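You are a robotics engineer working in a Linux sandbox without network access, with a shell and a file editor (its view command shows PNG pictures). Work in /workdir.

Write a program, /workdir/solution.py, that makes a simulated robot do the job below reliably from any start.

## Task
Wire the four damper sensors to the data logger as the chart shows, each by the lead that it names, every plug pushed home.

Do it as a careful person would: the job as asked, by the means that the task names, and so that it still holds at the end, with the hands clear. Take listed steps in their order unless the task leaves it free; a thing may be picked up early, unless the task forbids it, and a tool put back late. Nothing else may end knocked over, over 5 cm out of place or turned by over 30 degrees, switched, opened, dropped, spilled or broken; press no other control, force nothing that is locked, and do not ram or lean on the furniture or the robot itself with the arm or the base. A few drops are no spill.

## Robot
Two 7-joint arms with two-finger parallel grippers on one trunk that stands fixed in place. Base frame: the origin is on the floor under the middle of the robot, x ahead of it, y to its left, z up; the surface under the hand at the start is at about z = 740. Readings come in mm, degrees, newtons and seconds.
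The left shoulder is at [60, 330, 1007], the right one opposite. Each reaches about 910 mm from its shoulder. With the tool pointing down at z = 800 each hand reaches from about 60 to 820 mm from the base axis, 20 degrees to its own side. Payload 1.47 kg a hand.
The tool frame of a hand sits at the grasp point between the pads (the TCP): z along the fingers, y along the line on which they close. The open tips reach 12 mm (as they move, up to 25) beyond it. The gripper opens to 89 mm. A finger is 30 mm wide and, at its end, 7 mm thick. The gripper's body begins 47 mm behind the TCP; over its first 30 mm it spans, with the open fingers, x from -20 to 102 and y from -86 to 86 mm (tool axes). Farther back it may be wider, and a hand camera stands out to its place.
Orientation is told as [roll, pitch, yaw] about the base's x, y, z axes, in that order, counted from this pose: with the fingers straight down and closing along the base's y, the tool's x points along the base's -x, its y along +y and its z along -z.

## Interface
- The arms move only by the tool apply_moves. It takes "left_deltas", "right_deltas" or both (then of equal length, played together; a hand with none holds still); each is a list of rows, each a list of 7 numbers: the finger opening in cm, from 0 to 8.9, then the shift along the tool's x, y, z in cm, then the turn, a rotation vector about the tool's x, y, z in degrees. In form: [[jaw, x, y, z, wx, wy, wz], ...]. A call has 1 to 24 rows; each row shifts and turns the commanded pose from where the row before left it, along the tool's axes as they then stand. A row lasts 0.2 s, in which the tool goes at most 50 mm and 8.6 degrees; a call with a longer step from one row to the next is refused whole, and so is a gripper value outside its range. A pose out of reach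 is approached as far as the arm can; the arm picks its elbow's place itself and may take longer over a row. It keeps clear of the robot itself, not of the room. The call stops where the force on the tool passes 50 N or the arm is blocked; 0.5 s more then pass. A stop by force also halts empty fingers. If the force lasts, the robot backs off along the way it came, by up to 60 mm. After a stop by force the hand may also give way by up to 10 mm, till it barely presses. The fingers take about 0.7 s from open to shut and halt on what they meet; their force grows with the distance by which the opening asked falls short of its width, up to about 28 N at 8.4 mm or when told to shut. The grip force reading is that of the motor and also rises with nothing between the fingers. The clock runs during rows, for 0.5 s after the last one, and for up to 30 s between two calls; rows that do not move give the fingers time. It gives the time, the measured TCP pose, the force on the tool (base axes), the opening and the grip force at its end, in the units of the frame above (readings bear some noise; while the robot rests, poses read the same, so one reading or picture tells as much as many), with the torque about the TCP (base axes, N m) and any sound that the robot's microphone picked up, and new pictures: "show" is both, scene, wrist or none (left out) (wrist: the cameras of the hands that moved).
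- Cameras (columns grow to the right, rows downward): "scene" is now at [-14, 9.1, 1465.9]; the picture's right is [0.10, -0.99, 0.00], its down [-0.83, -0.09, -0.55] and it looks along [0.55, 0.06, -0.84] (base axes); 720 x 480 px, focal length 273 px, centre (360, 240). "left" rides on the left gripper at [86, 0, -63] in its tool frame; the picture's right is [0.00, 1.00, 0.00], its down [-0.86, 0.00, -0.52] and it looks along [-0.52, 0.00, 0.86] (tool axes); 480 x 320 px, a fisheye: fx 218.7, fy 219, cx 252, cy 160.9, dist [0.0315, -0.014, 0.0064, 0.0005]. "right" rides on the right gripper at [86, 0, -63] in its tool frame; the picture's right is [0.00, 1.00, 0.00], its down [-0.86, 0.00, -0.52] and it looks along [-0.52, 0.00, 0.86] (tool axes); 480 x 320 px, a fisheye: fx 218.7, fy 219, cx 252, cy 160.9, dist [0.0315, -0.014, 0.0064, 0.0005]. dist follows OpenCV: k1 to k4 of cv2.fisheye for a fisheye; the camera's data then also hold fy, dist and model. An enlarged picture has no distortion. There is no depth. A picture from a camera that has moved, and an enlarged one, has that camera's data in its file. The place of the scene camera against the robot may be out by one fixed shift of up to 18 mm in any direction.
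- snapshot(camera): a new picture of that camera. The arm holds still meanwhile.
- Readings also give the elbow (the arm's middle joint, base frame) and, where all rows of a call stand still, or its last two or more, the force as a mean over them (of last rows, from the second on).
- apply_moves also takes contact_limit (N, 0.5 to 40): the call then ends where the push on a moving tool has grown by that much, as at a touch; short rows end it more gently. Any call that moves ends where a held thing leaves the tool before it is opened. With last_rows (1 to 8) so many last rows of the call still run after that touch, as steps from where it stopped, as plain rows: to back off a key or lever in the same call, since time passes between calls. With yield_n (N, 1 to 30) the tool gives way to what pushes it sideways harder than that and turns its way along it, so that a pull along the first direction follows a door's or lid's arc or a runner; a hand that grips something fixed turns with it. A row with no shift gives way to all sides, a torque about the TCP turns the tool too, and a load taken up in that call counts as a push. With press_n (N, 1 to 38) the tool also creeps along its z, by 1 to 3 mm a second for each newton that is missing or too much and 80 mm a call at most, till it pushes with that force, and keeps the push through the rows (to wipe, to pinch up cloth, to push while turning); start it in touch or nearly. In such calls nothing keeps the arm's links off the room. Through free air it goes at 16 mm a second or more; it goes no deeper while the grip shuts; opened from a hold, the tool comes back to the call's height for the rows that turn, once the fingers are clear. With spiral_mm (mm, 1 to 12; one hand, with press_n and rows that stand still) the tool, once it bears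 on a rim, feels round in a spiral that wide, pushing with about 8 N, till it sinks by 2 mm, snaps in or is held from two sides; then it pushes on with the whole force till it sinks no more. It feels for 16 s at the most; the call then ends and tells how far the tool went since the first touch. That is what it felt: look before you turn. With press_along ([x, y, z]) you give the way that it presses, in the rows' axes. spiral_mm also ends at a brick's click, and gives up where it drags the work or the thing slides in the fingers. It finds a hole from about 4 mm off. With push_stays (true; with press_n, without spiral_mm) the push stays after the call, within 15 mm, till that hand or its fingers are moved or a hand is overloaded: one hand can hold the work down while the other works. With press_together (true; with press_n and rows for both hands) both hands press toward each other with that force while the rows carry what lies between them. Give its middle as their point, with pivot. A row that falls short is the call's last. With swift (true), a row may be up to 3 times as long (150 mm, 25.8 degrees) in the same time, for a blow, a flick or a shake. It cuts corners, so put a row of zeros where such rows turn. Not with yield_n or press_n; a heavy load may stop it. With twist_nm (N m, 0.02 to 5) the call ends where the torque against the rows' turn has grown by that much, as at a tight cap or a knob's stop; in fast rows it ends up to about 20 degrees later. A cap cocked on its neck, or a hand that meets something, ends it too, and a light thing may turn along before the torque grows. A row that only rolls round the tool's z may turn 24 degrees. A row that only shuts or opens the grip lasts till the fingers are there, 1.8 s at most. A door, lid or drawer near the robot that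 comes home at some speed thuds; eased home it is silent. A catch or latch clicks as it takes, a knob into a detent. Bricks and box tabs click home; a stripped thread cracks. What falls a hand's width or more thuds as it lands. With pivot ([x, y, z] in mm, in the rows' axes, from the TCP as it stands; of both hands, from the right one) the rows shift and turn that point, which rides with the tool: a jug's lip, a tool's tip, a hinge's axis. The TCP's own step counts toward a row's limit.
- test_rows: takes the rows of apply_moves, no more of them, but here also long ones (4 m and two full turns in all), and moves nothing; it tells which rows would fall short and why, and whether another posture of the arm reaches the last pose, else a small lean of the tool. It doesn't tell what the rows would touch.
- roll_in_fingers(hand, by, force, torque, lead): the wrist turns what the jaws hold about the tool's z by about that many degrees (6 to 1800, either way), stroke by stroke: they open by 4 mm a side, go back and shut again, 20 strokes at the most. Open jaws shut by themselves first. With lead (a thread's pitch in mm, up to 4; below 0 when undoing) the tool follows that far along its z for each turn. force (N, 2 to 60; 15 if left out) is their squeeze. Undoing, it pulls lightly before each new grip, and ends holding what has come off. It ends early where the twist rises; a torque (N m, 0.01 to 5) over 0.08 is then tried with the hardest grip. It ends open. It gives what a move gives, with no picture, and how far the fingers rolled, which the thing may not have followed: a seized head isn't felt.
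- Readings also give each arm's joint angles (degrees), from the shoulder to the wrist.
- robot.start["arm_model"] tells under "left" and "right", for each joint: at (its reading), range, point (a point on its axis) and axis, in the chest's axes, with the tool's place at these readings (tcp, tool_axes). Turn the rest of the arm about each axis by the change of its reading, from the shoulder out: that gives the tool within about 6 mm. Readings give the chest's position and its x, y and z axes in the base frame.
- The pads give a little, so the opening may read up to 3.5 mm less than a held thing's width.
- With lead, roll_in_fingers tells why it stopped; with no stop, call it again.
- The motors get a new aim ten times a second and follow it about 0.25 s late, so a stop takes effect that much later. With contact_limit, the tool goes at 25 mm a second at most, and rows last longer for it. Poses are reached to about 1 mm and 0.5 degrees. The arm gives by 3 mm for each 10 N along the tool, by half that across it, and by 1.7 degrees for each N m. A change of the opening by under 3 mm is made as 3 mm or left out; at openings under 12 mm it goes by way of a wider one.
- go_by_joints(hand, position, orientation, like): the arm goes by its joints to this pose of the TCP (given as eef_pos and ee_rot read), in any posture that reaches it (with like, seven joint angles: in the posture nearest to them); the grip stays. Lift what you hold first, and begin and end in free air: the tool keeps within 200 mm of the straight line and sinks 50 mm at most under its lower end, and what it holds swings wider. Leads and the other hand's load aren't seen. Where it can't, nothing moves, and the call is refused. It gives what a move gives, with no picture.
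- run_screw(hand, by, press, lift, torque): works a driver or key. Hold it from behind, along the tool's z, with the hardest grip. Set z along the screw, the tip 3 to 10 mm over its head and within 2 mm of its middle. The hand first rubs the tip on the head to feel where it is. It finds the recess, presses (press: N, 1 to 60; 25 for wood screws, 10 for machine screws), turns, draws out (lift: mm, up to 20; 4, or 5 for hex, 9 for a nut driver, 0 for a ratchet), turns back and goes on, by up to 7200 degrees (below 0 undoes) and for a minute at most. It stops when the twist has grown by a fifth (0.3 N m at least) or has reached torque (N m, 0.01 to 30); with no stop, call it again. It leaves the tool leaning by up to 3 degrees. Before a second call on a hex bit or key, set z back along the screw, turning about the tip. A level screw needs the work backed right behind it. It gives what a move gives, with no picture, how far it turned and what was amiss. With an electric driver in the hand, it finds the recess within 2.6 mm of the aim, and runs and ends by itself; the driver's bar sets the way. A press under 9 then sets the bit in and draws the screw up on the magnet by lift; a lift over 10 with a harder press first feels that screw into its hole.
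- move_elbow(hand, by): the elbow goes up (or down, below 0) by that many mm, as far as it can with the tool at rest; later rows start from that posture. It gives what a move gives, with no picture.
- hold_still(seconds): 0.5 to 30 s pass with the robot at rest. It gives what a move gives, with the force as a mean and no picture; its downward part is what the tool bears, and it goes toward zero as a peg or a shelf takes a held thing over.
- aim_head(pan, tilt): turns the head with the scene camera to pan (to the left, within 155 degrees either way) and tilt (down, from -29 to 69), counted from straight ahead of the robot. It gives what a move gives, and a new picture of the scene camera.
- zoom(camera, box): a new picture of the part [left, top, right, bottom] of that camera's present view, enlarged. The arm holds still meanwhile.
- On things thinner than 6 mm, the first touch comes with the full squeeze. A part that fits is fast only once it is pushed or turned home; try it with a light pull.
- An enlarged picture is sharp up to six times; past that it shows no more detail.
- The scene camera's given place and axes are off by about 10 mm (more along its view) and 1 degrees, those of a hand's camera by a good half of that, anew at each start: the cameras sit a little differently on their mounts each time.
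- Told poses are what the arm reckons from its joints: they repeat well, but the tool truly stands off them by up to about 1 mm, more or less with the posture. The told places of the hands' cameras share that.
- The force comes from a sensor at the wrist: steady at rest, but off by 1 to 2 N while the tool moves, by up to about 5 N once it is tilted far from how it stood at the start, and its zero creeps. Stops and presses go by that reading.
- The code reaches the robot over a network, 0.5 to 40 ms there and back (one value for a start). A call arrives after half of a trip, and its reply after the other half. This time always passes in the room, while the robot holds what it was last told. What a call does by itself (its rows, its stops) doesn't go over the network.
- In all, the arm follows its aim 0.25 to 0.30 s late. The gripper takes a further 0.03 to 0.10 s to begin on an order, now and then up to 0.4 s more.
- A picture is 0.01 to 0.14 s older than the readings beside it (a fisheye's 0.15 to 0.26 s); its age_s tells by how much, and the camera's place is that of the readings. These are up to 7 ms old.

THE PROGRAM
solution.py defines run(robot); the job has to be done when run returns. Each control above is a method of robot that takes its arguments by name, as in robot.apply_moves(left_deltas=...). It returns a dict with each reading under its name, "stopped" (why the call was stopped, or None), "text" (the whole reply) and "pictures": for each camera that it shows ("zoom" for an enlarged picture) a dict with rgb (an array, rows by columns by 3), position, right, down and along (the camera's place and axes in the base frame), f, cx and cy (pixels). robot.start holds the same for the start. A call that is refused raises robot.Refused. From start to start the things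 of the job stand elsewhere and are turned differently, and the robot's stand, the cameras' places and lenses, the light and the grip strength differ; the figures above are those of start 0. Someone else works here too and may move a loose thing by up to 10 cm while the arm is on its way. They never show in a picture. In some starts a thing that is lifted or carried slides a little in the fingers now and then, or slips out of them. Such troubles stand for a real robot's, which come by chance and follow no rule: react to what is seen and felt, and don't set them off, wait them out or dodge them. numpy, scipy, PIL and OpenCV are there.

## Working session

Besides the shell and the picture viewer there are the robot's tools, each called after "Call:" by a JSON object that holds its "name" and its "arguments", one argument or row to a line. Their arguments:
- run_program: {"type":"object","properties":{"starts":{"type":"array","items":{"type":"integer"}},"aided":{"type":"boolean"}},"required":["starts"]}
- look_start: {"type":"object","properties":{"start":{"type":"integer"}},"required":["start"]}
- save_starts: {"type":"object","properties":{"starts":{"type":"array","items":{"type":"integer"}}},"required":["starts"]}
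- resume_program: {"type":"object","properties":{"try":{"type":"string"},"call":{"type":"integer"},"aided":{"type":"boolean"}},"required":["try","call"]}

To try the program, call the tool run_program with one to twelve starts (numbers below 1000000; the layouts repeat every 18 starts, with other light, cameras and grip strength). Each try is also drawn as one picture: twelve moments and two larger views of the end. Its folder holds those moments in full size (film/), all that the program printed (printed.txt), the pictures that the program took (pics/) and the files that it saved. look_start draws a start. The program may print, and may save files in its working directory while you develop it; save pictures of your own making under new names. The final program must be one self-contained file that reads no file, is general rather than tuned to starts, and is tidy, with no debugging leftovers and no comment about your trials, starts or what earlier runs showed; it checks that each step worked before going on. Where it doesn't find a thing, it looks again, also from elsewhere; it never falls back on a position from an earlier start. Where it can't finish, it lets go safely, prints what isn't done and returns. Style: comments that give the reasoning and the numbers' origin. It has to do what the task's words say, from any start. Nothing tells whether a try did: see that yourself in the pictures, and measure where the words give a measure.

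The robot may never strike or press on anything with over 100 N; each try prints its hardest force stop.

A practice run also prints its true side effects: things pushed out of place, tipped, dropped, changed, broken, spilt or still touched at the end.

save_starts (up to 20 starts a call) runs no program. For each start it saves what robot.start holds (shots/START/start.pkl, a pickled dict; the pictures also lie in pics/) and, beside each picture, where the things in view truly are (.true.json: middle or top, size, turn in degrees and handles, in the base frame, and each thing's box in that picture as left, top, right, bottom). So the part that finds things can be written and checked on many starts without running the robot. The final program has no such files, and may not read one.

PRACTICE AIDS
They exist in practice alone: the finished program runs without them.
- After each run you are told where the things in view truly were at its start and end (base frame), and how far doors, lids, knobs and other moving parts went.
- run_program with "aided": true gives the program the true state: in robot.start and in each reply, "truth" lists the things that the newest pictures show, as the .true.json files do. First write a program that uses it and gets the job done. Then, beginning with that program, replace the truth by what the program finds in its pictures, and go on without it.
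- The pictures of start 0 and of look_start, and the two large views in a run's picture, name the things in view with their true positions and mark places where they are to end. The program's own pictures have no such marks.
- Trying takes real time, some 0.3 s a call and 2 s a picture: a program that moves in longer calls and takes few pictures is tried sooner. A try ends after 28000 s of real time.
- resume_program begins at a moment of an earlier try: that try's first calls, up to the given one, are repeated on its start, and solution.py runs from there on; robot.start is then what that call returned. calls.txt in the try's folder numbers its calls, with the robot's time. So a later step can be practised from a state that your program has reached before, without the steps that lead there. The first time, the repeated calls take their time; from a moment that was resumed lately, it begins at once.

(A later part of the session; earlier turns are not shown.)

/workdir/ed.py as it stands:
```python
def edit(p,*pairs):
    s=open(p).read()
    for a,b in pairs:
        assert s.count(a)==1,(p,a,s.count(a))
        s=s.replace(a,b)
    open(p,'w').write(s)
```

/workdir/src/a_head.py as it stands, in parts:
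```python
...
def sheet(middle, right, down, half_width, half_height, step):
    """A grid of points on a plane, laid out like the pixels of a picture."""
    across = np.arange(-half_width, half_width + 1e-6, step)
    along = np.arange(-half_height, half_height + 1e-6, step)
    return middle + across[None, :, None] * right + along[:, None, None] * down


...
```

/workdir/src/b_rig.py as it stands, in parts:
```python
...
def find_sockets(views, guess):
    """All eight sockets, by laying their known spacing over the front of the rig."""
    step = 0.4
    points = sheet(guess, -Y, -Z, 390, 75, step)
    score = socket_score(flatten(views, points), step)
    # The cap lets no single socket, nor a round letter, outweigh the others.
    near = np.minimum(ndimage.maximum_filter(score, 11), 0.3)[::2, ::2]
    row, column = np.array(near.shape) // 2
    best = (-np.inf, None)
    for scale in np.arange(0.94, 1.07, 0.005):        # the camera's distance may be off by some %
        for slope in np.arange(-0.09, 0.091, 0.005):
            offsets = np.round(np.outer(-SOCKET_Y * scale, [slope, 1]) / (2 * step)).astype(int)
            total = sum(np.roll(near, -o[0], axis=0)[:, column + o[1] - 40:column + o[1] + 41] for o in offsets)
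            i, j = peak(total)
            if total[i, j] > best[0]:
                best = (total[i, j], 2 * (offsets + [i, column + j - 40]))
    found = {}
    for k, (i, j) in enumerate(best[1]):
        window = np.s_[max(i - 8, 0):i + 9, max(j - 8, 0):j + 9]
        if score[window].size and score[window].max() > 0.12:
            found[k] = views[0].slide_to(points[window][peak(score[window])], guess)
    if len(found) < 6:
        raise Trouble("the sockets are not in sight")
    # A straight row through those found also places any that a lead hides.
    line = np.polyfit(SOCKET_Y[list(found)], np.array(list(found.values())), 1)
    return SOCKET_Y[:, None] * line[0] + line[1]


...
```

```bash
cd /workdir && sed -n 1,260p src/f_job.py
```

```text
# ------------------------------------------------------------------- the job

class Job:
    def __init__(self, robot):
        self.link = Link(robot)
        self.hands = [Hand(self.link, side) for side in ("left", "right")]
        self.scene = self.rig = self.plan = None
        self.scene_fix = np.zeros(6)
        self.colour_of = {}             # socket: colour of the lead that belongs in it
        self.mouths = {}                # socket: the hand that served it, and where that hand saw its mouth
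        self.entered = set()            # sockets with their plug in them
        self.home = {}                  # those in which it is home: the plug as the scene camera then saw it
        self.failures = dict.fromkeys(range(len(SOCKET_Y)), 0)
        self.failed_grasps = {socket: [] for socket in self.failures}

    # ---- getting to know the place

    def overview(self, point, half_width):
        return View(self.link.zoom("scene", self.scene.box(point, half_width)), self.scene_fix)

    def prepare(self):
        # Another aim of the head gives another view, should the first not do.
        for pan, tilt in ((0, 50), (0, 42), (10, 52), (-10, 52)):
            try:
                for hand in self.hands:
                    hand.park()
                self.scene_fix = np.zeros(6)
                self.scene = View(self.link.call("aim_head", pan=pan, tilt=tilt)["pictures"]["scene"])
                return self.study_rig()
            except SETBACKS as trouble:
                import traceback; isinstance(trouble, Trouble) or traceback.print_exc()  #DBG
                print("looking again:", trouble)
        raise Trouble("the rig and its chart could not be made out")

    def study_rig(self):
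        guess = find_logger(self.overview(np.array([540, 0, SOCKET_Z]), 540))
        fronts = [self.overview(guess + y * Y, 190) for y in (280, 0, -280)]
        seen = find_sockets(fronts, guess)
        # The chart stands on the bench behind the rig and is 420 wide.
        wiring = read_chart(self.overview(guess + 250 * X + 165 * Z, 420), fronts, seen)
        self.colour_of = {socket: colour for colour, pair in wiring.items() for socket in pair}
        for colour, (sensor, channel) in wiring.items():
            print(f"{colour} lead: sensor {SENSORS.index(sensor) + 1} from the left to CH {CHANNELS.index(channel) + 1}")
        ends = [self.measure_socket(hand, seen[k]) for hand, k in zip(self.hands, (0, -1))]
        if abs(np.linalg.norm(ends[0] - ends[1]) - np.ptp(SOCKET_Y)) > 10:
            raise Trouble("the outer sockets are not where they seemed to be")
        self.rig = Rig(*ends)
        self.scene_fix = camera_fix(fronts[1], self.rig.sockets, fronts[1].project(seen), 12, 1)
        self.scene = self.scene.fixed(self.scene_fix)
        print("    rig", self.rig.middle.round(1), round(self.rig.yaw, 2), np.linalg.norm(ends[0] - ends[1]).round(1), "scene fix", self.scene_fix.round(1))  #DBG

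    def measure_socket(self, hand, rough):
        """The scene camera may be out by 25 mm, so a hand camera looks at the socket from near by."""
        hand.calibrate([rough - (140 + 20 * k) * X - 60 * k * hand.outward * Y + 75 * Z for k in (2, 1, 0)])
        hand.move((rough - 85 * X + 60 * Z, (0, 0, 0)))
        view = hand.look(rough, 45)
        # A socket has its true size only on the right plane; its known height then tells the place.
        guesses = [rough + offset * X for offset in range(-24, 25, 12)]
        for reach in (40, 4):
            socket = find_socket(view, guesses, X, reach)
            print("      socket score %.2f" % self_score[0], socket)  #DBG
            if socket is None:
                raise Trouble("a socket is not where it seemed to be")
            guesses = [view.slide_to(socket, SOCKET_Z * Z)]
        hand.park()
        return guesses[0]

    def bench(self, y):
        """The middle of the free bench at a distance to the left, at the height of a plug that lies there."""
        return self.rig.middle - 130 * self.rig.inward + y * Y + (TABLE_Z + BODY_WIDTH / 2 - SOCKET_Z) * Z

    def open_sockets(self, colour):
        return [k for k in sorted(self.colour_of) if self.colour_of[k] == colour and k not in self.entered]

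    def survey(self):
        """Check that the plugs put in are still in; gives the loose plugs, as many as are wanted."""
        self.plan = Plan([self.overview(self.bench(y), 320) for y in (270, -270)], self.bench(0), 600, 290, 1.0)
        for socket in self.mouths:
            seated = self.rig.seated(self.colour_of[socket], socket)
            plug, match = fit_plug([self.plan.view_of(seated.middle)], seated, (3, 1.5, 0.3, 1, 1, 2), (0.6, 0.2))
            print("      in %d: %.2f" % (socket, match), (plug.middle - seated.middle).round(1))  #DBG
            self.entered.discard(socket)
            if match > 0.35:
                self.entered.add(socket)
            if socket in self.home:
                self.home[socket] = self.home[socket] or plug
                if match <= 0.35 or (self.home[socket].middle - plug.middle) @ self.rig.inward > 2:
                    print(f"the plug in socket {socket + 1} seems to have been pulled")
                    del self.home[socket]
        return self.wanted(self.plan.plugs(self.rig, [colour for colour in HUES if self.open_sockets(colour)]))

    def wanted(self, plugs):
        """The first plugs of each colour that its open sockets call for, none of them twice."""
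        kept = []
        for plug in plugs:
            like = [other for other in kept if other.colour == plug.colour]
            if len(like) < len(self.open_sockets(plug.colour)) and all(
                    np.linalg.norm(other.middle - plug.middle) > 20 for other in like):
                kept.append(plug)
                self.note("loose", plug)  #DBG
        return kept

    def search(self):
        """Look for the plugs that the scene camera misses with the hands' cameras."""
        found = []
        for hand in self.hands:
            hand.jaw = 89.0
            for y in (420, 130):
                middle = self.bench(y * hand.outward)
                hand.approach((middle + 240 * Z, (0, 0, 90 * hand.outward)))
                found += Plan([hand.look(middle, 200)], middle, 200, 200, 1.0).plugs(self.rig)
            hand.park()
        return self.wanted(found)

    def note(self, text, plug):  #DBG
        T = [t for t in self.link.truth if t["name"] == plug.colour + " plug"]  #DBG
        t = min(T, key=lambda t: np.linalg.norm(t["centre"] - plug.middle)) if T else None  #DBG
        err = "err %s tilt %s" % ((plug.middle - t["centre"]).round(1), t.get("tilt")) if T else ""  #DBG
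        print("      %s %s" % (text, plug.colour), plug.middle.round(1), "d %.0f yaw %.0f pitch %.1f" % (-self.rig.depth(plug.middle), plug.yaw, plug.pitch), err)  #DBG

    # ---- choosing what to do next

    def lack_of_room(self, grasp):
        """How much farther from the rig the gripper would have to be, with 3 mm to spare."""
        return self.rig.intrusion(grasp.outline, self.entered) + 3

    def cramped(self, plug):
        """How far a plug has to be drawn out before it can be taken, with 4 mm for the error of its place."""
        floor = self.rig.floor_under(plug.middle)
        return max(min(self.lack_of_room(Grasp(plug, floor, jaw=NARROW_JAW, lean=lean)) for lean in (0, LEAN, -LEAN)) + 4, 0)

    def cost(self, plug, socket, loose):
        """What speaks against dealing with this plug next."""
        rig, others = self.rig, [other for other in loose if other is not plug]
        cost = 30 * self.failures[socket] ** 2 - 0.2 * rig.depth(plug.middle)
        if self.cramped(plug):
            # It is slid out first, unless it would run into a plug that can go before.
            return cost - 200 + 500 * any(abs((other.middle - plug.middle) @ rig.left) < 45
                                          and -110 < rig.depth(other.middle) < rig.depth(plug.middle) for other in others)
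        # A plugged cable sweeps out by some 200 mm in a quarter turn: toward the middle from
        # a sensor, and from the logger toward where it lay.  Plugs there had better go first.
        side = -np.sign(SOCKET_Y[socket]) if socket in SENSORS else np.sign(rig.across(plug.middle))
        turn = np.linspace(0, np.pi / 2, 20)[:, None]
        cable = rig.sockets[socket] - (25 + 180 * np.sin(turn)) * rig.inward + 130 * side * (1 - np.cos(turn)) * rig.left
        for other in others:
            distance = np.linalg.norm((cable - other.at(BODY_MIDDLE))[:, :2], axis=1).min()
            cost += ramp(distance, 85, 45) * (700 if self.cramped(other) else 250 if rig.depth(other.middle) > -120 else 150)
            if other.colour == plug.colour:     # if dragged along, the other end comes to lie under the cables
                cost += 450 * ramp(np.linalg.norm(other.middle - rig.sockets[socket]), LEAD_SPAN - 50, LEAD_SPAN + 100)
        plain = Grasp(plug, rig.floor_under(plug.middle), jaw=NARROW_JAW)
        return cost + min(plain.obstruction(obstacles_round(plug, self.plan, loose)), 200)

    def choose(self, loose):
        """The loose plug to deal with next and its socket, or None."""
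        options = []
        for colour in HUES:
            sockets = self.open_sockets(colour)
            plugs = sorted((plug for plug in loose if plug.colour == colour), key=lambda plug: -plug.middle[1])
            if len(plugs) == 1:         # the nearer socket, if the lead's other end is not in sight
                sockets.sort(key=lambda k: np.linalg.norm(self.rig.sockets[k] - plugs[0].middle))
            options += [(plug, socket) for plug, socket in zip(plugs, sockets) if self.failures[socket] < MOST_FAILURES]
        print("      costs", [(p.colour[0], k, int(self.cost(p, k, loose))) for p, k in options])  #DBG
        return min(options, key=lambda option: self.cost(*option, loose), default=None)

    def reaches(self, hand, grasp, socket):
        at_socket = (self.rig.sockets[socket] - 20 * self.rig.inward + GRIP_DEPTH * Z, (0, 0, self.rig.yaw))
        return hand.reaches(*grasp.poses, grasp.poses[0], at_socket)

    def hand_for(self, plug, socket):
        """The hand that has to turn least, of those that reach both plug and socket, and the twist that it needs."""
        floor, y = self.rig.floor_under(plug.middle), self.rig.sockets[socket][1]
        hands = sorted(self.hands, key=lambda hand: abs(hand.unwound(plug.yaw)) - 0.2 * hand.outward * y)
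        for twist, hand, lean in product((0, 20, 40), hands, (0, LEAN, -LEAN)):
            if self.reaches(hand, Grasp(plug, floor, lean=lean, twist=twist * hand.outward), socket):
                return hand, twist * hand.outward
        raise Trouble(f"no hand reaches the {plug.colour} plug")

    # ---- taking a plug

    def inspect(self, hand, plug, yaw):
        """The plug's exact pose from two views 60 mm apart, and the obstacles round it."""
        height = self.rig.floor_under(plug.middle) + TRAVEL_Z - TABLE_Z
        # The step is across the camera's view, so the fingers never hide the plug.
        aside = 60 * heading(yaw + 90)
        aside *= np.sign(aside @ ([400, 250 * hand.outward, 0] - plug.middle)) or 1
        hand.jaw, views, seen = WIDE_JAW, [], []
        for offset in (aside, 0):
            place = np.append(plug.at(BODY_MIDDLE)[:2], height) + offset
            hand.approach(*hand.rise(height), (np.maximum(place, [LEAST_X, -np.inf, 0]), (0, 0, yaw)))
            views.append(hand.look(plug.middle, 70))
            plan = Plan(views[-1:], plug.middle, 72, 72, 0.5)
            plugs = plan.plugs(self.rig)
            # A plug that other leads cut up is still found by starting from where it was.
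            mine = [other for other in plugs if other.colour == plug.colour] or [
                fit for fit, match in [fit_plug(views[-1:], plug, (6, 6, 1, 3, 3, 15))] if match > 0.35]
            if not mine:
                raise Trouble(f"the {plug.colour} plug is no longer where it was")
            plug = min(mine, key=lambda other: np.linalg.norm(other.middle - plug.middle))
            seen.append(plug)
        # The two lines of sight cross at the plug's true height.
        rays = [unit(plug.middle - view.eye) for plug, view in zip(seen, views)]
        reach = np.linalg.lstsq(np.column_stack([rays[0], -rays[1]]), views[1].eye - views[0].eye, rcond=None)[0]
        plug, match = fit_plug(views, Plug(plug.colour, views[1].eye + reach[1] * rays[1], plug.axes), (2, 2, 2, 8, 10, 4))
        self.note("stereo %.2f" % match, plug)  #DBG
        lowest = self.rig.floor_under(plug.middle) + BODY_WIDTH / 2
        if match < 0.35 or plug.middle[2] < lowest - 15:
            raise Trouble(f"the {plug.colour} plug could not be measured")
        if plug.middle[2] < lowest + 2.5:   # within the error of measuring, it lies flat on its floor
            plug.middle = views[1].slide_to(plug.middle, lowest * Z)
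        return plug, obstacles_round(plug, plan, [other for other in plugs if other is not seen[-1]])

    def slide(self, hand, plug, distance):
        """Draw a plug out from the boxes under the shut fingertips, pressing lightly on its top.

        Facing the boxes the gripper is only 20 mm deep, so it gets at plugs
        that lie too near them to be taken.  The plug rolls, and so follows by
        some 0.6 of the way; the stroke ends before the fingers run off it.
        """
        rig, angles, body = self.rig, (0, 0, self.rig.yaw), plug.at(BODY_MIDDLE)
        place = body + min(8, -23 - rig.depth(body)) * rig.inward
        stroke = min(distance / 0.6, max((FINGER_HALF_WIDTH + (place - body) @ rig.inward) / 0.4, 20))
        flat = np.append(place[:2], TABLE_Z + BODY_WIDTH + TIP)
        top = max(plug.at(-27)[2], plug.at(17)[2]) + BODY_WIDTH / 2 + TIP
        hand.jaw = 0.0
        hand.move((np.append(place[:2], TRAVEL_Z), angles), (flat + 42 * Z, angles))     # still over any plug in a socket
        if not hand.feel((flat - 5 * Z, angles)) or hand.position[2] > top + 7:
            raise Trouble(f"the fingers did not come down on the {plug.colour} plug")
        print("    slide %.0f" % stroke, "touch %.1f" % (hand.position[2] - flat[2]))  #DBG
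        count = int(np.clip(stroke / 2.5, 1, 24))
        hand.play([hand.row(-rig.inward * stroke / count @ hand.axes)] * count, press_n=3)
        hand.shift(16 * Z)
        return Plug(plug.colour, plug.middle - 0.6 * stroke * rig.inward, plug.axes)

    def make_room(self, plug):
        """Slide a plug out until the gripper has room to take it."""
        hand = self.hands[int(plug.middle[1] < 0)]
        try:
            for stroke in range(5):
                plug, _ = self.inspect(hand, plug, self.rig.yaw)
                if stroke and not self.cramped(plug):
                    return
                plug = self.slide(hand, plug, self.cramped(plug) + 16)      # room enough to stand upright
            raise Trouble(f"the {plug.colour} plug does not come away from the boxes")
        finally:
            self.let_go(hand)

    def take(self, hand, plug, socket, twist):
        """Grip a plug by the flats of its body, and lift it."""
        plug, obstacles = self.inspect(hand, plug, plug.yaw + twist)
        floor, colour = self.rig.floor_under(plug.middle), plug.colour
        roomy = [grasp for grasp in grasps_for(plug, floor, obstacles, twist, self.failed_grasps[socket])
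                 if self.lack_of_room(grasp) <= 0]
        # Reach hangs mostly on the lean, so the best few of each lean are tried.
        tried = [grasp for k, grasp in enumerate(roomy) if sum(other.angles == grasp.angles for other in roomy[:k]) < 3]
        grasp = next((grasp for grasp in tried if self.reaches(hand, grasp, socket)), None)
        if grasp is None:
            self.slide(hand, plug, 20)
            raise Trouble(f"there was no room to take the {colour} plug")
```

```bash
cd /workdir && sed -n 260,510p src/f_job.py; cat t11.py; cat ev.sh build.sh
```

```text
            raise Trouble(f"there was no room to take the {colour} plug")
        print("    grasp s", grasp.s, "jaw", grasp.jaw, "sweep", grasp.sweep, "bite %.1f" % grasp.bite(grasp.position), "in way %.0f (plain %.0f)" % (grasp.obstruction(obstacles), Grasp(plug, floor).obstruction(obstacles)), "lack %.0f" % self.lack_of_room(grasp), np.round(grasp.angles))  #DBG
        self.failed_grasps[socket].append(grasp.kind)
        hand.grasp, hand.jaw, down = grasp, grasp.jaw, grasp.axes[:, 2]
        above, *path = grasp.poses
        hand.move(above, (path[0][0] - 26 * down, grasp.angles), within=1.5)
        # Cables give way to 6 N; the bench and another plug do not.
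        if hand.feel(*path, limit=6):
            print("    met something", hand.read("contact_force"), (hand.position - grasp.position).round(1))  #DBG
            hand.shift(-1 * down)
        off = (hand.position - grasp.position) @ grasp.axes
        if grasp.bite(hand.position) < -2 or np.abs(off[:2]).max() > 3:
            raise Trouble(f"something lies in the way of the {colour} plug")
        width = hand.grip(0.0)
        print("    gripped", width, "bite %.1f" % grasp.bite(hand.position), hand.read("finger_force"))  #DBG
        # Across its bevels the body is 17.7 wide; a cable pinched as well would make it 19.3.
        if not BODY_WIDTH - 1.6 < width < BODY_WIDTH + 3:
            hand.grip(grasp.jaw)
            raise Trouble(f"the {colour} plug is not gripped cleanly")
        # The fingers have drawn the plug to their middle and squared it.
        hand.load = Plug(colour, np.array([grasp.s, 0, TIP - grasp.bite(hand.position)]), tool_axes(0, 0, 0))
        hand.move((hand.position - 30 * down, grasp.angles),
                  (np.append(hand.position[:2], floor + TRAVEL_Z - TABLE_Z) - 25 * down * [1, 1, 0], grasp.angles), pace=25)
        if self.measure_load(hand)[1] > 0.2:
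            raise Trouble(f"another lead has come along with the {colour} plug")
        self.failed_grasps[socket].pop()

    # ---- plugging it in

    def measure_load(self, hand):
        """Find the held plug in the fingers; gives the picture and the share of the plug that other leads hide."""
        plug, view = hand.plug, hand.look(hand.position + hand.axes @ [-10, 0, GRIP_DEPTH], 36)
        plug, match = fit_plug([view], plug, (5, 0.5, 3, 1, 10, 1), shaded=True)
        covered = Outline(view, plug, 6).covered(plug)
        if not hand.holding or match < 0:
            self.note("held %.2f" % match, plug)  #DBG
            raise Trouble(f"the {plug.colour} plug has slipped")
        hand.plug = fit_edges(view, plug)
        self.note("held %.2f cov %.2f %s (%.1f)" % (match, covered, hand.load.middle.round(1), plug.pitch), hand.plug)  #DBG
        return view, covered

    def levelling(self, hand):
        """The tool's orientation that holds the plug level and square to the boxes."""
        pitch = -Plug(None, None, tool_axes(0, 0, 0) @ hand.load.axes).pitch
        pitch *= abs(pitch) > 2.5           # less is within the error of measuring, and does no harm
        # The fingers must clear the box up to its top, and still hold 10 mm of the body.
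        gap = PIN_TIP - PIN_LENGTH - hand.load.middle[0] - FINGER_HALF_WIDTH
        possible = np.clip(pitch, -25, np.degrees(np.arctan2(gap - 1.5, BOX_TOP - SOCKET_Z)))
        if not 0 < gap < 22 or abs(pitch - possible) > 5:       # the socket's mouth sets 5 degrees right
            raise Trouble(f"the {hand.load.colour} plug has shifted too far in the fingers")
        return 0, possible, self.rig.yaw

    def insert(self, hand, socket):
        inward, hole, colour = self.rig.inward, self.rig.sockets[socket], hand.load.colour
        place, angles = hand.for_tip(hole - 40 * inward, self.levelling(hand))
        hand.move((np.append(place[:2], TRAVEL_Z), angles), pace=30)
        print("    carried", hand.read("contact_force"), hand.read("gripper_width"))  #DBG
        for _ in range(4):
            if not hand.holding:
                raise Trouble(f"the {colour} plug has slipped out")
            # With the pin on the box 8 mm under the socket, the camera sees both,
            # in one plane: their offset is then free of the camera's errors.
            angles, under = self.levelling(hand), hole - 8 * Z
            hand.move(hand.for_tip(under - 25 * inward, angles), hand.for_tip(under - 11 * inward, angles), pace=25)
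            touched = hand.feel(hand.for_tip(under + 15 * inward, angles))
            hand.play([hand.row()])
            view, _ = self.measure_load(hand)
            tip = hand.plug.at(PIN_TIP)
            mouth = find_socket(view, [view.slide_to(hole, tip, inward)], inward, 9) if touched else None
            print("    touched", touched, hand.read("contact_force"), "tip", (tip - hole).round(1), "mouth", None if mouth is None else (mouth - hole).round(1), "%.2f" % self_score[0])  #DBG
            hand.shift(-4 * inward)
            if not touched:
                continue
            if mouth is None:               # hidden by a lead: the spiral will have to find it
                mouth = view.slide_to(hole, tip, inward)
            self.mouths[socket] = hand, mouth
            hand.move(hand.for_tip(mouth - 4 * inward, self.levelling(hand)), pace=10, within=0.8)
            hand.tare()
            level = hand.angles
            snapped = self.push(hand, socket, level, 3, 36)
            if self.depth_in(hand, socket) < 2:
                reply = hand.play([hand.row()], press_n=9, spiral_mm=6, press_along=[float(c) for c in inward @ hand.axes])
                print("    spiral %.1f" % self.depth_in(hand, socket), (hand.plug.at(PIN_TIP) - mouth).round(1), hand.angles, reply["text"][:160])  #DBG
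                snapped = self.push(hand, socket, level, 3, 36) or "snap" in str(reply.get("heard"))
            if self.judge(hand, socket, snapped):
                return
            hand.shift(-10 * inward)
        raise Trouble(f"the {colour} plug does not find its socket")

    def depth_in(self, hand, socket):
        return (hand.plug.at(PIN_TIP) - self.mouths[socket][1]) @ self.rig.inward

    def push(self, hand, socket, level, stride, most):
        """Push straight on, by `stride` mm at a time and up to `most` N; tells whether the plug snapped in.

        The arm gives by 0.5 mm and 0.07 degrees for each N, so its aim has to
        run well ahead of it, and is steered by what is measured.  The pin meets
        a rising force, snaps in 1 or 2 mm before the end and then goes no farther.
        """
        inward, aim, aim_axes = self.rig.inward, hand.position, hand.axes
        depth, snapped = self.depth_in(hand, socket), False
        step = (stride + max(-depth, 0)) * inward
        for _ in range(24):
            turn = Rotation.from_matrix(hand.axes.T @ tool_axes(*level))
            reply = hand.play([hand.row(step @ aim_axes, turn.as_rotvec(degrees=True))])
            aim, aim_axes = aim + step, aim_axes @ turn.as_matrix()
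            before, depth, force = depth, self.depth_in(hand, socket), hand.force
            thrust = -force @ inward
            halted = depth - before < 0.7 and thrust > 20 and snapped
            missed = depth < 1.2 and thrust > 9
            snapped = snapped or "snap" in str(reply.get("heard"))
            print("      push %.1f" % depth, force.round(1), (hand.plug.at(PIN_TIP) - self.mouths[socket][1])[1:].round(1), "%.1f" % hand.angles[1], reply.get("heard") or "", reply["stopped"] or "")  #DBG
            # Travel far past the pin's length means that the fingers slip along the plug.
            if reply["stopped"] or halted or missed or thrust > most or depth > PIN_LENGTH + 3:
                break
            # Giving way to the side force keeps the pin from jamming; under load the arm also sags.
            step = stride * inward + (force + thrust * inward) * [0.15, 0.15, 0.25] + 0.15 * stride * (thrust > 5) * Z
        if not reply["stopped"]:            # the load comes off, or the arm would spring on when the fingers open
            rest = hand.position + 0.5 * inward, hand.angles
            hand.play(hand.rows([rest], 8, start=(aim, tool_angles(aim_axes))) + [hand.row()])
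        return snapped

    def judge(self, hand, socket, snapped):
        """Note how far in the held plug is, by the camera, as it may have slipped; tells whether it is in."""
        if self.depth_in(hand, socket) > 2:
            self.entered.add(socket)
        self.measure_load(hand)
        depth = self.depth_in(hand, socket)
        print("    judged %.1f" % depth, "snap", snapped, hand.read("contact_force"))  #DBG
        if depth < 2:
            self.entered.discard(socket)
        elif depth > PIN_LENGTH - (2 if snapped else 0.7):
            self.home[socket] = None
        return socket in self.entered

    def press_home(self, socket):
        """Push a plug that is in its socket, but not home, from behind its body, where the fingers cannot slip."""
        (hand, mouth), rig = self.mouths[socket], self.rig
        plug = Plug(self.colour_of[socket], mouth - (PIN_TIP - 8) * rig.inward, turned(0, 0, rig.yaw))
        angles = (0, 0, rig.yaw)
        try:
            hand.jaw = WIDE_JAW
            hand.move((np.append(plug.at(-35)[:2], TRAVEL_Z), angles), (plug.at(-25) + 45 * Z, angles))
            plug, match = fit_plug([hand.look(plug.middle, 40)], plug, (4, 1.5, 0.3, 1, 3, 3))
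            self.note("sticking %.2f" % match, plug)  #DBG
            if match < 0.35:
                raise Trouble(f"the {plug.colour} plug is not in its socket")
            place = plug.at(-16 - FINGER_HALF_WIDTH) + GRIP_DEPTH * Z
            hand.move((place + 25 * Z, angles), within=1)
            hand.tare()
            hand.feel((place, angles), limit=6)
            width = hand.grip(0.0)
            print("    boot", width, (hand.position - place).round(1), hand.read("contact_force"))  #DBG
            if width < CABLE_WIDTH:
                raise Trouble(f"the {plug.colour} plug is not gripped")
            hand.plug = plug
            snapped = self.push(hand, socket, angles, 2, 42)
            plug, match = fit_plug([hand.look(plug.middle, 40)], hand.plug, (3, 1, 0.3, 1, 3, 3), shaded=True)
            depth = (plug.at(PIN_TIP) - mouth) @ rig.inward
            print("    pressed %.1f" % depth, "match %.2f" % match, "snap", snapped)  #DBG
            if depth > PIN_LENGTH - (2.5 if snapped else 1.2):
                self.home[socket] = None
        finally:
            hand.grip(WIDE_JAW)
            hand.park()

    def lay_down(self, hand):
        """Put the held plug on a clear bit of bench near where it was taken, so that its cable falls as it lay."""
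        rig, points, colour = self.rig, self.plan.points, hand.load.colour
        others = np.max([mask for other, mask in self.plan.masks.items() if other != colour], axis=0)
        room = cv2.distanceTransform(1 - others, cv2.DIST_L2, 5) * self.plan.step
        # The plugged cables come to lie before the logger, so a place to its side is better.
        fit = (np.minimum(room, 35) - 0.25 * np.linalg.norm(points - hand.grasp.centre, axis=2)
               + 0.3 * np.minimum(np.abs(rig.across(points)), SOCKET_Y[1]))
        barred = (np.abs(rig.depth(points) + 155) > 65) | (points[..., 0] < LEAST_X)
        for socket in self.entered:
            barred |= (self.colour_of[socket] == colour) & (np.linalg.norm(points - rig.sockets[socket], axis=2) > LEAD_SPAN - 50)
        place, angles = points[peak(fit - 1000 * barred)] + GRIP_DEPTH * Z, (0, 0, hand.grasp.angles[2])
        print("    laying at", place.round(), "from", hand.grasp.centre.round())  #DBG
        back = hand.position - max(self.rig.depth(hand.position) + 60, 0) * self.rig.inward
        hand.move((back, hand.angles), (np.append(back[:2], max(back[2], TRAVEL_Z)), hand.angles),
                  (np.append(place[:2], TRAVEL_Z), angles), (place + 30 * Z, angles), pace=30)
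        hand.feel((place, angles))

    def let_go(self, hand, socket=None):
        """Leave a held plug in its socket or on the bench, and park the hand."""
        if hand.jaw == 0:
            try:                            # after a slip the fingers may still hold the boot or the cable
                if hand.read("gripper_width") > 1 and socket not in self.entered:
                    self.lay_down(hand)
            finally:
                hand.grip(WIDE_JAW)
        hand.park()

    def connect(self, plug, socket):
        hand, twist = self.hand_for(plug, socket)
        try:
            self.take(hand, plug, socket, twist)
            self.insert(hand, socket)
        finally:
            self.let_go(hand, socket)

    def wire(self):
        """One step at a time, each after a new look at the bench: the leads move each other."""
        for _ in range(100):
            loose = self.survey()
            print("  t", self.link.now["time_s"], "entered", sorted(self.entered), "home", sorted(self.home))  #DBG
            if len(self.home) == len(SOCKET_Y): return  #DBG
            if self.link.now["time_s"] > 1000: return  #DBG
            unsure = [k for k in self.entered if k not in self.home and self.failures[k] < MOST_FAILURES]
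            socket = None
            try:
                if unsure:
                    socket = unsure[0]
                    print("  pressing", socket)  #DBG
                    self.failures[socket] += 1
                    self.press_home(socket)
                    continue
                if len(self.entered) == len(SOCKET_Y):
                    return
                plug, socket = self.choose(loose) or self.choose(self.search()) or (None, None)
                if plug is None:
                    return
                if self.cramped(plug):
                    print("  sliding out", plug.colour, socket)  #DBG
                    self.make_room(plug)
                else:
                    print("  taking", plug.colour, socket)  #DBG
                    self.connect(plug, socket)
            except SETBACKS as trouble:
                import traceback; isinstance(trouble, Trouble) or traceback.print_exc()  #DBG
                print("trying again:", trouble)
                if socket is None:
                    raise
                self.failures[socket] += 1


def run(robot):
    job = Job(robot)
    try:
        job.prepare()
        job.wire()
    except SETBACKS as trouble:
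        print("stopped:", trouble)
    for socket in range(len(SOCKET_Y)):
        if socket not in job.home:
            print(f"not done: socket {socket + 1} from the left has no plug pushed home")
    if len(job.home) == len(SOCKET_Y):
        print("all four leads are plugged in and pushed home")
"""socket finder on saved runs"""
import sys,glob,re,pickle
from cal import *
import core
from core import *
src=open('core.py').read()
src=src.replace("        if score[window].size and","        SC.append(round(float(score[window].max()),2))\n        if score[window].size and").replace("    found = {}\n","    found = {}; SC.clear(); SC.append(round(float(best[0]),2))\n")
G={'SC':[]}; exec(src,G)
sets=[(d,[View(pic(f'{d}/pics/{k+i:03d}_zoom')) for i in range(4)]) for d,k in [(d,6) for d in sorted(glob.glob('runs/01[4679]_start*')+glob.glob('runs/02*_start*'))]+[('runs/016_start18',13),('runs/016_start18',20)]]
sets+=[(f'sv/{s}',[View(pickle.load(open(f'sv/{s}/{n}.pkl','rb'))[0]) for n in ('002_over','003_rig','004_rig','005_rig')]) for s in range(18)]
for d,V in sets:
    g=find_logger(V[0])
    try: S=G['find_sockets'](V[1:],g); r=S.mean(0).round()
    except Exception as e: r=e
    print(d,g.round(),G['SC'],r)
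#!/bin/bash
grep -v "changed by as much\|seen \[\|loose \|  in [0-9]\|push [-0-9]\|held \|carried\|socket score\|lead: \|touched True\|  costs" $1/printed.txt | cut -c1-${2:-150}
#!/bin/bash
cd /workdir; cat src/[a-y]_*.py > core.py
```

```bash
cd /workdir && python - <<'E'
from ed import edit
edit('src/b_rig.py',("np.arange(0.94, 1.07, 0.005):        # the camera's distance may be off by some %","np.arange(0.89, 1.11, 0.005):        # the guess may be 40 mm out, at a distance of 500"))
E
./build.sh; time python t11.py
```

```text
runs/014_start0 [492.  35. 785.] [] operands could not be broadcast together with shapes (188,81) (188,80) 
runs/014_start17 [632. -68. 785.] [] operands could not be broadcast together with shapes (188,81) (188,80) 
runs/014_start4 [588.  52. 785.] [] operands could not be broadcast together with shapes (188,81) (188,80) 
runs/014_start8 [516.  13. 785.] [] operands could not be broadcast together with shapes (188,81) (188,80) 
runs/016_start18 [485.  43. 785.] [] operands could not be broadcast together with shapes (188,81) (188,80) 
runs/016_start20 [516.  -8. 785.] [] operands could not be broadcast together with shapes (188,81) (188,80) 
runs/016_start24 [500.  64. 785.] [] operands could not be broadcast together with shapes (188,81) (188,80) 
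runs/016_start27 [ 558. -101.  785.] [] operands could not be broadcast together with shapes (188,81) (188,80) 
runs/016_start28 [447. 100. 785.] [] operands could not be broadcast together with shapes (188,81) (188,80) 
runs/016_start29 [435.  46. 785.] [] operands could not be broadcast together with shapes (188,81) (188,80) 
runs/016_start30 [561.  -8. 785.] [] operands could not be broadcast together with shapes (188,81) (188,80) 
runs/016_start32 [574.  -3. 785.] [] operands could not be broadcast together with shapes (188,81) (188,80) 
runs/016_start18 [486.  42. 785.] [] operands could not be broadcast together with shapes (188,81) (188,80) 
runs/016_start18 [506.  46. 785.] [] operands could not be broadcast together with shapes (188,81) (188,80) 
sv/0 [495.  37. 785.] [] operands could not be broadcast together with shapes (188,81) (188,80) 
sv/1 [563. -27. 785.] [] operands could not be broadcast together with shapes (188,81) (188,80) 
sv/2 [513.   1. 785.] [] operands could not be broadcast together with shapes (188,81) (188,80) 
sv/3 [522. -48. 785.] [] operands could not be broadcast together with shapes (188,81) (188,80) 
sv/4 [588.  51. 785.] [] operands could not be broadcast together with shapes (188,81) (188,80) 
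sv/5 [553. -52. 785.] [] operands could not be broadcast together with shapes (188,81) (188,80) 
sv/6 [482.  67. 785.] [] operands could not be broadcast together with shapes (188,81) (188,80) 
sv/7 [505.  11. 785.] [] operands could not be broadcast together with shapes (188,81) (188,80) 
sv/8 [516.  13. 785.] [] operands could not be broadcast together with shapes (188,81) (188,80) 
sv/9 [585. -89. 785.] [] operands could not be broadcast together with shapes (188,81) (188,80) 
sv/10 [475.  90. 785.] [] operands could not be broadcast together with shapes (188,81) (188,80) 
sv/11 [442.  66. 785.] [] operands could not be broadcast together with shapes (188,81) (188,80) 
sv/12 [583.  25. 785.] [] operands could not be broadcast together with shapes (188,81) (188,80) 
sv/13 [464.  -5. 785.] [] operands could not be broadcast together with shapes (188,81) (188,80) 
sv/14 [567.  16. 785.] [] operands could not be broadcast together with shapes (188,81) (188,80) 
sv/15 [446. -37. 785.] [] operands could not be broadcast together with shapes (188,81) (188,80) 
sv/16 [ 455. -103.  785.] [] operands could not be broadcast together with shapes (188,81) (188,80) 
sv/17 [632. -68. 785.] [] operands could not be broadcast together with shapes (188,81) (188,80) 
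real	0m52.063s
user	0m45.697s
sys	0m2.780s
```

```bash
cd /workdir && python - <<'E'
from ed import edit
edit('src/b_rig.py',("sheet(guess, -Y, -Z, 390, 75, step)","sheet(guess, -Y, -Z, 410, 75, step)"))
E
./build.sh; time python t11.py
```

```text
runs/014_start0 [492.  35. 785.] [2.4, 0.97, 0.86, 0.83, 0.77, 0.74, 0.69, 0.85, 0.84] [498.  31. 785.]
runs/014_start17 [632. -68. 785.] [2.4, 0.73, 0.7, 0.74, 0.91, 0.71, 0.65, 0.72, 0.61] [633. -72. 785.]
runs/014_start4 [588.  52. 785.] [2.4, 0.92, 0.91, 1.22, 0.88, 1.15, 1.06, 1.0, 0.87] [590.  50. 785.]
runs/014_start8 [516.  13. 785.] [2.4, 0.69, 0.71, 1.31, 0.76, 0.9, 0.81, 0.85, 1.47] [516.  10. 785.]
runs/016_start18 [485.  43. 785.] [2.39, 0.66, 0.69, 0.36, 0.31, 0.29, 0.29, 0.67, 0.64] [515.  43. 785.]
runs/016_start20 [516.  -8. 785.] [2.4, 0.73, 0.75, 0.67, 0.64, 0.54, 0.57, 0.8, 0.64] [515.  -7. 785.]
runs/016_start24 [500.  64. 785.] [2.4, 0.84, 0.9, 1.13, 0.97, 0.85, 1.09, 0.87, 0.86] [499.  62. 785.]
runs/016_start27 [ 558. -101.  785.] [2.4, 0.84, 0.83, 0.79, 0.91, 0.82, 0.73, 0.75, 1.21] [ 561. -109.  785.]
runs/016_start28 [447. 100. 785.] [2.4, 0.67, 0.91, 1.04, 0.82, 0.63, 1.07, 0.72, 0.76] [445.  94. 785.]
runs/016_start29 [435.  46. 785.] [2.4, 0.66, 0.63, 0.5, 0.52, 0.47, 0.61, 0.58, 0.6] [434.  45. 785.]
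runs/016_start30 [561.  -8. 785.] [2.4, 0.76, 0.71, 0.5, 0.61, 0.57, 0.54, 0.7, 0.62] [561.  -8. 785.]
runs/016_start32 [574.  -3. 785.] [2.4, 1.06, 0.9, 0.73, 0.88, 0.92, 0.93, 0.7, 0.7] [574.  -1. 785.]
runs/016_start18 [486.  42. 785.] [2.37, 0.68, 0.68, 0.31, 0.29, 0.3, 0.28, 0.7, 0.64] [518.  45. 785.]
runs/016_start18 [506.  46. 785.] [2.4, 0.73, 0.71, 0.46, 0.44, 0.46, 0.48, 0.72, 0.7] [513.  44. 785.]
sv/0 [495.  37. 785.] [2.4, 0.98, 0.93, 0.8, 0.84, 0.69, 0.81, 0.93, 0.83] [498.  31. 785.]
sv/1 [563. -27. 785.] [2.4, 0.9, 0.8, 0.71, 0.98, 0.78, 0.69, 0.86, 0.72] [565. -26. 785.]
sv/2 [513.   1. 785.] [2.4, 0.86, 0.86, 0.68, 0.88, 0.79, 0.74, 0.93, 0.84] [513.  -1. 785.]
sv/3 [522. -48. 785.] [2.4, 0.97, 0.72, 0.66, 0.62, 0.56, 0.56, 0.69, 0.64] [522. -47. 785.]
sv/4 [588.  51. 785.] [2.4, 0.92, 0.9, 1.05, 0.89, 0.92, 0.98, 0.98, 0.95] [590.  50. 785.]
sv/5 [553. -52. 785.] [2.4, 0.83, 0.89, 0.73, 0.77, 0.83, 0.8, 0.87, 0.73] [554. -57. 785.]
sv/6 [482.  67. 785.] [2.4, 0.75, 0.77, 0.61, 0.51, 0.37, 0.56, 0.71, 0.71] [510.  69. 785.]
sv/7 [505.  11. 785.] [2.4, 0.59, 0.62, 0.43, 0.42, 0.44, 0.52, 0.61, 0.57] [506.   9. 785.]
sv/8 [516.  13. 785.] [2.4, 0.79, 0.75, 1.37, 0.81, 0.89, 0.78, 0.81, 1.34] [516.  10. 785.]
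sv/9 [585. -89. 785.] [2.4, 0.92, 0.81, 0.67, 0.79, 0.66, 0.55, 0.69, 0.99] [585. -97. 785.]
sv/10 [475.  90. 785.] [2.4, 0.76, 0.94, 1.0, 0.84, 0.89, 1.15, 0.91, 0.77] [472.  88. 785.]
sv/11 [442.  66. 785.] [2.4, 0.6, 0.65, 0.44, 0.52, 0.52, 0.6, 0.7, 0.67] [441.  64. 785.]
sv/12 [583.  25. 785.] [2.4, 0.75, 0.63, 0.6, 0.65, 0.59, 0.7, 0.73, 0.51] [581.  24. 785.]
sv/13 [464.  -5. 785.] [2.4, 0.63, 0.68, 0.55, 0.52, 0.5, 0.52, 0.65, 0.61] [463.  -4. 785.]
sv/14 [567.  16. 785.] [2.4, 0.85, 0.78, 0.55, 0.7, 0.68, 0.76, 0.77, 0.7] [568.  11. 785.]
sv/15 [446. -37. 785.] [2.4, 0.73, 0.67, 0.59, 0.59, 0.58, 0.51, 0.89, 0.65] [445. -35. 785.]
sv/16 [ 455. -103.  785.] [2.4, 0.9, 0.85, 0.74, 0.84, 0.93, 0.77, 0.75, 0.72] [ 454. -107.  785.]
sv/17 [632. -68. 785.] [2.4, 0.74, 0.76, 0.66, 0.86, 0.7, 0.65, 0.69, 0.64] [633. -72. 785.]
real	0m58.384s
user	0m52.174s
sys	0m3.493s
```

```bash
cd /workdir && grep -n -B3 -A6 "sweep (0, -\?[23]" runs/016_*/printed.txt | cut -c1-190 | grep -v "seen \[" | head -80
```

```text
runs/016_start18/printed.txt-183-      stereo 1.09 red [419.3 379.9 745.5] d 90 yaw 92 pitch -3.5 err [-0.7  0.9 -1.5] tilt 90
runs/016_start18/printed.txt:184:    grasp s -7.0 jaw 26.0 sweep (0, -20) bite 2.3 in way 0 (plain 247) lack -2 [ 0. -0. 92.]
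runs/016_start18/printed.txt-185-      STOP apply_moves stopped in row 15 (left hand): the force on the tool changed by as much as was asked; the commanded pose now l
runs/016_start18/printed.txt-186-    met something [ 0.3 -0.8  0.1] [ 0.1 -0.1  9.8]
runs/016_start18/printed.txt-187-trying again: something lies in the way of the red plug
runs/016_start18/printed.txt-188-      in 3: 1.01 [ 1.5 -0.9  0.1]
runs/016_start18/printed.txt-189-      in 5: 1.00 [ 0.3 -0.7  0.1]
runs/016_start18/printed.txt-190-      in 1: 0.83 [1.1 0.5 0.1]
--
runs/016_start18/printed.txt-202-      stereo 1.05 green [401.1 398.2 749.9] d 108 yaw 96 pitch -1.2 err [-0.9 -2.8  2.9] tilt 90
runs/016_start18/printed.txt:203:    grasp s -7.0 jaw 26.0 sweep (0, 20) bite 2.3 in way 0 (plain 488) lack -39 [ 0. -0. 96.]
runs/016_start18/printed.txt-204-      STOP apply_moves stopped in row 15 (left hand): the force on the tool changed by as much as was asked; the commanded pose now l
runs/016_start18/printed.txt-205-    met something [ 0.3 -0.6  1.6] [ 1.3 -0.1  9.8]
runs/016_start18/printed.txt-206-trying again: something lies in the way of the green plug
runs/016_start18/printed.txt-207-      in 3: 1.01 [ 1.5 -0.7  0.1]
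runs/016_start18/printed.txt-208-      in 5: 1.00 [ 0.2 -0.4  0.2]
runs/016_start18/printed.txt-209-      in 1: 0.83 [ 1.1  0.6 -0. ]
--
runs/016_start24/printed.txt-383-      stereo 0.94 blue [382.8 285.3 746.5] d 125 yaw 35 pitch -1.1 err [-0.2  0.3 -0.5] tilt 90
runs/016_start24/printed.txt:384:    grasp s -7.0 jaw 26.0 sweep (0, -20) bite 2.3 in way 0 (plain 0) lack -64 [ 0. -0. 35.]
runs/016_start24/printed.txt-385-    gripped 15.2 bite 2.6 27.9
runs/016_start24/printed.txt-386-      held 0.14 blue [383.1 285.7 838.3] d 125 yaw 34 pitch -2.4 err [ 0.1 -0.3  0.3] tilt 90
runs/016_start24/printed.txt-387-    laying at [377. 281. 766.] from [377. 281. 748.]
runs/016_start24/printed.txt-388-      STOP apply_moves stopped in row 8 (left hand): the force on the tool changed by as much as was asked; the commanded pose now li
runs/016_start24/printed.txt-389-trying again: the blue plug has slipped
runs/016_start24/printed.txt-390-      in 3: 1.04 [0.2 0.8 0.2]
--
runs/016_start24/printed.txt-404-      stereo 0.92 blue [383.  285.2 747.1] d 125 yaw 34 pitch -2.0 err [-1.   0.2  0.1] tilt 90
runs/016_start24/printed.txt:405:    grasp s -7.0 jaw 26.0 sweep (0, 20) bite 2.3 in way 0 (plain 0) lack -75 [ 0. -0. 34.]
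runs/016_start24/printed.txt-406-    gripped 14.8 bite 2.2 27.9
runs/016_start24/printed.txt-407-      held 0.11 blue [383.2 286.4 837.6] d 124 yaw 34 pitch -0.9 err [ 0.2  0.4 -0.4] tilt 90
runs/016_start24/printed.txt-408-    laying at [377. 281. 766.] from [377. 281. 748.]
runs/016_start24/printed.txt-409-      STOP apply_moves stopped in row 8 (left hand): the force on the tool changed by as much as was asked; the commanded pose now li
runs/016_start24/printed.txt-410-trying again: the blue plug has slipped
runs/016_start24/printed.txt-411-      in 3: 1.04 [-0.   0.7  0.1]
--
runs/016_start24/printed.txt-466-      stereo 0.97 blue [382.9 286.1 746.7] d 125 yaw 33 pitch -1.1 err [-1.1  0.1 -0.3] tilt 90
runs/016_start24/printed.txt:467:    grasp s -7.0 jaw 26.0 sweep (0, -20) bite 2.3 in way 0 (plain 0) lack -65 [ 0. -0. 33.]
runs/016_start24/printed.txt-468-    gripped 14.8 bite 1.7 27.6
runs/016_start24/printed.txt-469-      held 0.18 blue [382.9 286.3 837.6] d 125 yaw 34 pitch -1.4 err [-0.1  0.3  0.6] tilt 90
runs/016_start24/printed.txt-470-    laying at [377. 282. 766.] from [377. 282. 748.]
runs/016_start24/printed.txt-471-      STOP apply_moves stopped in row 8 (left hand): the force on the tool changed by as much as was asked; the commanded pose now li
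runs/016_start24/printed.txt-472-trying again: the blue plug has slipped
runs/016_start24/printed.txt-473-      in 3: 1.04 [-0.   0.7  0.1]
--
runs/016_start24/printed.txt-487-      stereo 0.98 blue [384.  287.6 745.9] d 124 yaw 33 pitch -2.0 err [-0.   1.6 -1.1] tilt 90
runs/016_start24/printed.txt:488:    grasp s -7.0 jaw 26.0 sweep (0, 20) bite 2.3 in way 0 (plain 0) lack -76 [ 0. -0. 33.]
runs/016_start24/printed.txt-489-    gripped 14.8 bite 3.1 27.9
runs/016_start24/printed.txt-490-      held 0.18 blue [384.1 287.1 839. ] d 124 yaw 33 pitch -1.5 err [ 0.1  0.1 -0. ] tilt 90
runs/016_start24/printed.txt-491-    laying at [377. 284. 766.] from [377. 283. 748.]
runs/016_start24/printed.txt-492-      STOP apply_moves stopped in row 8 (left hand): the force on the tool changed by as much as was asked; the commanded pose now li
runs/016_start24/printed.txt-493-trying again: the blue plug has slipped
runs/016_start24/printed.txt-494-      in 3: 1.04 [0.2 0.6 0.2]
--
runs/016_start29/printed.txt-287-      stereo 1.06 green [ 366.6 -256.6  748.5] d 91 yaw -69 pitch -2.1 err [0.6 1.4 1.5] tilt 90
runs/016_start29/printed.txt:288:    grasp s -7.0 jaw 26.0 sweep (0, -20) bite 2.3 in way 0 (plain 691) lack -23 [  0.  -0. -69.]
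runs/016_start29/printed.txt-289-      STOP apply_moves stopped in row 15 (right hand): the force on the tool changed by as much as was asked; the commanded pose now 
runs/016_start29/printed.txt-290-    met something [-0.5  0.2  2.8] [0.1 0.5 9.6]
runs/016_start29/printed.txt-291-trying again: something lies in the way of the green plug
runs/016_start29/printed.txt-292-      in 3: 1.05 [ 0.2 -0.1  0.3]
runs/016_start29/printed.txt-293-      in 4: 1.05 [0.5 0.9 0.2]
runs/016_start29/printed.txt-294-      in 5: 1.02 [0.3 0.2 0.2]
```

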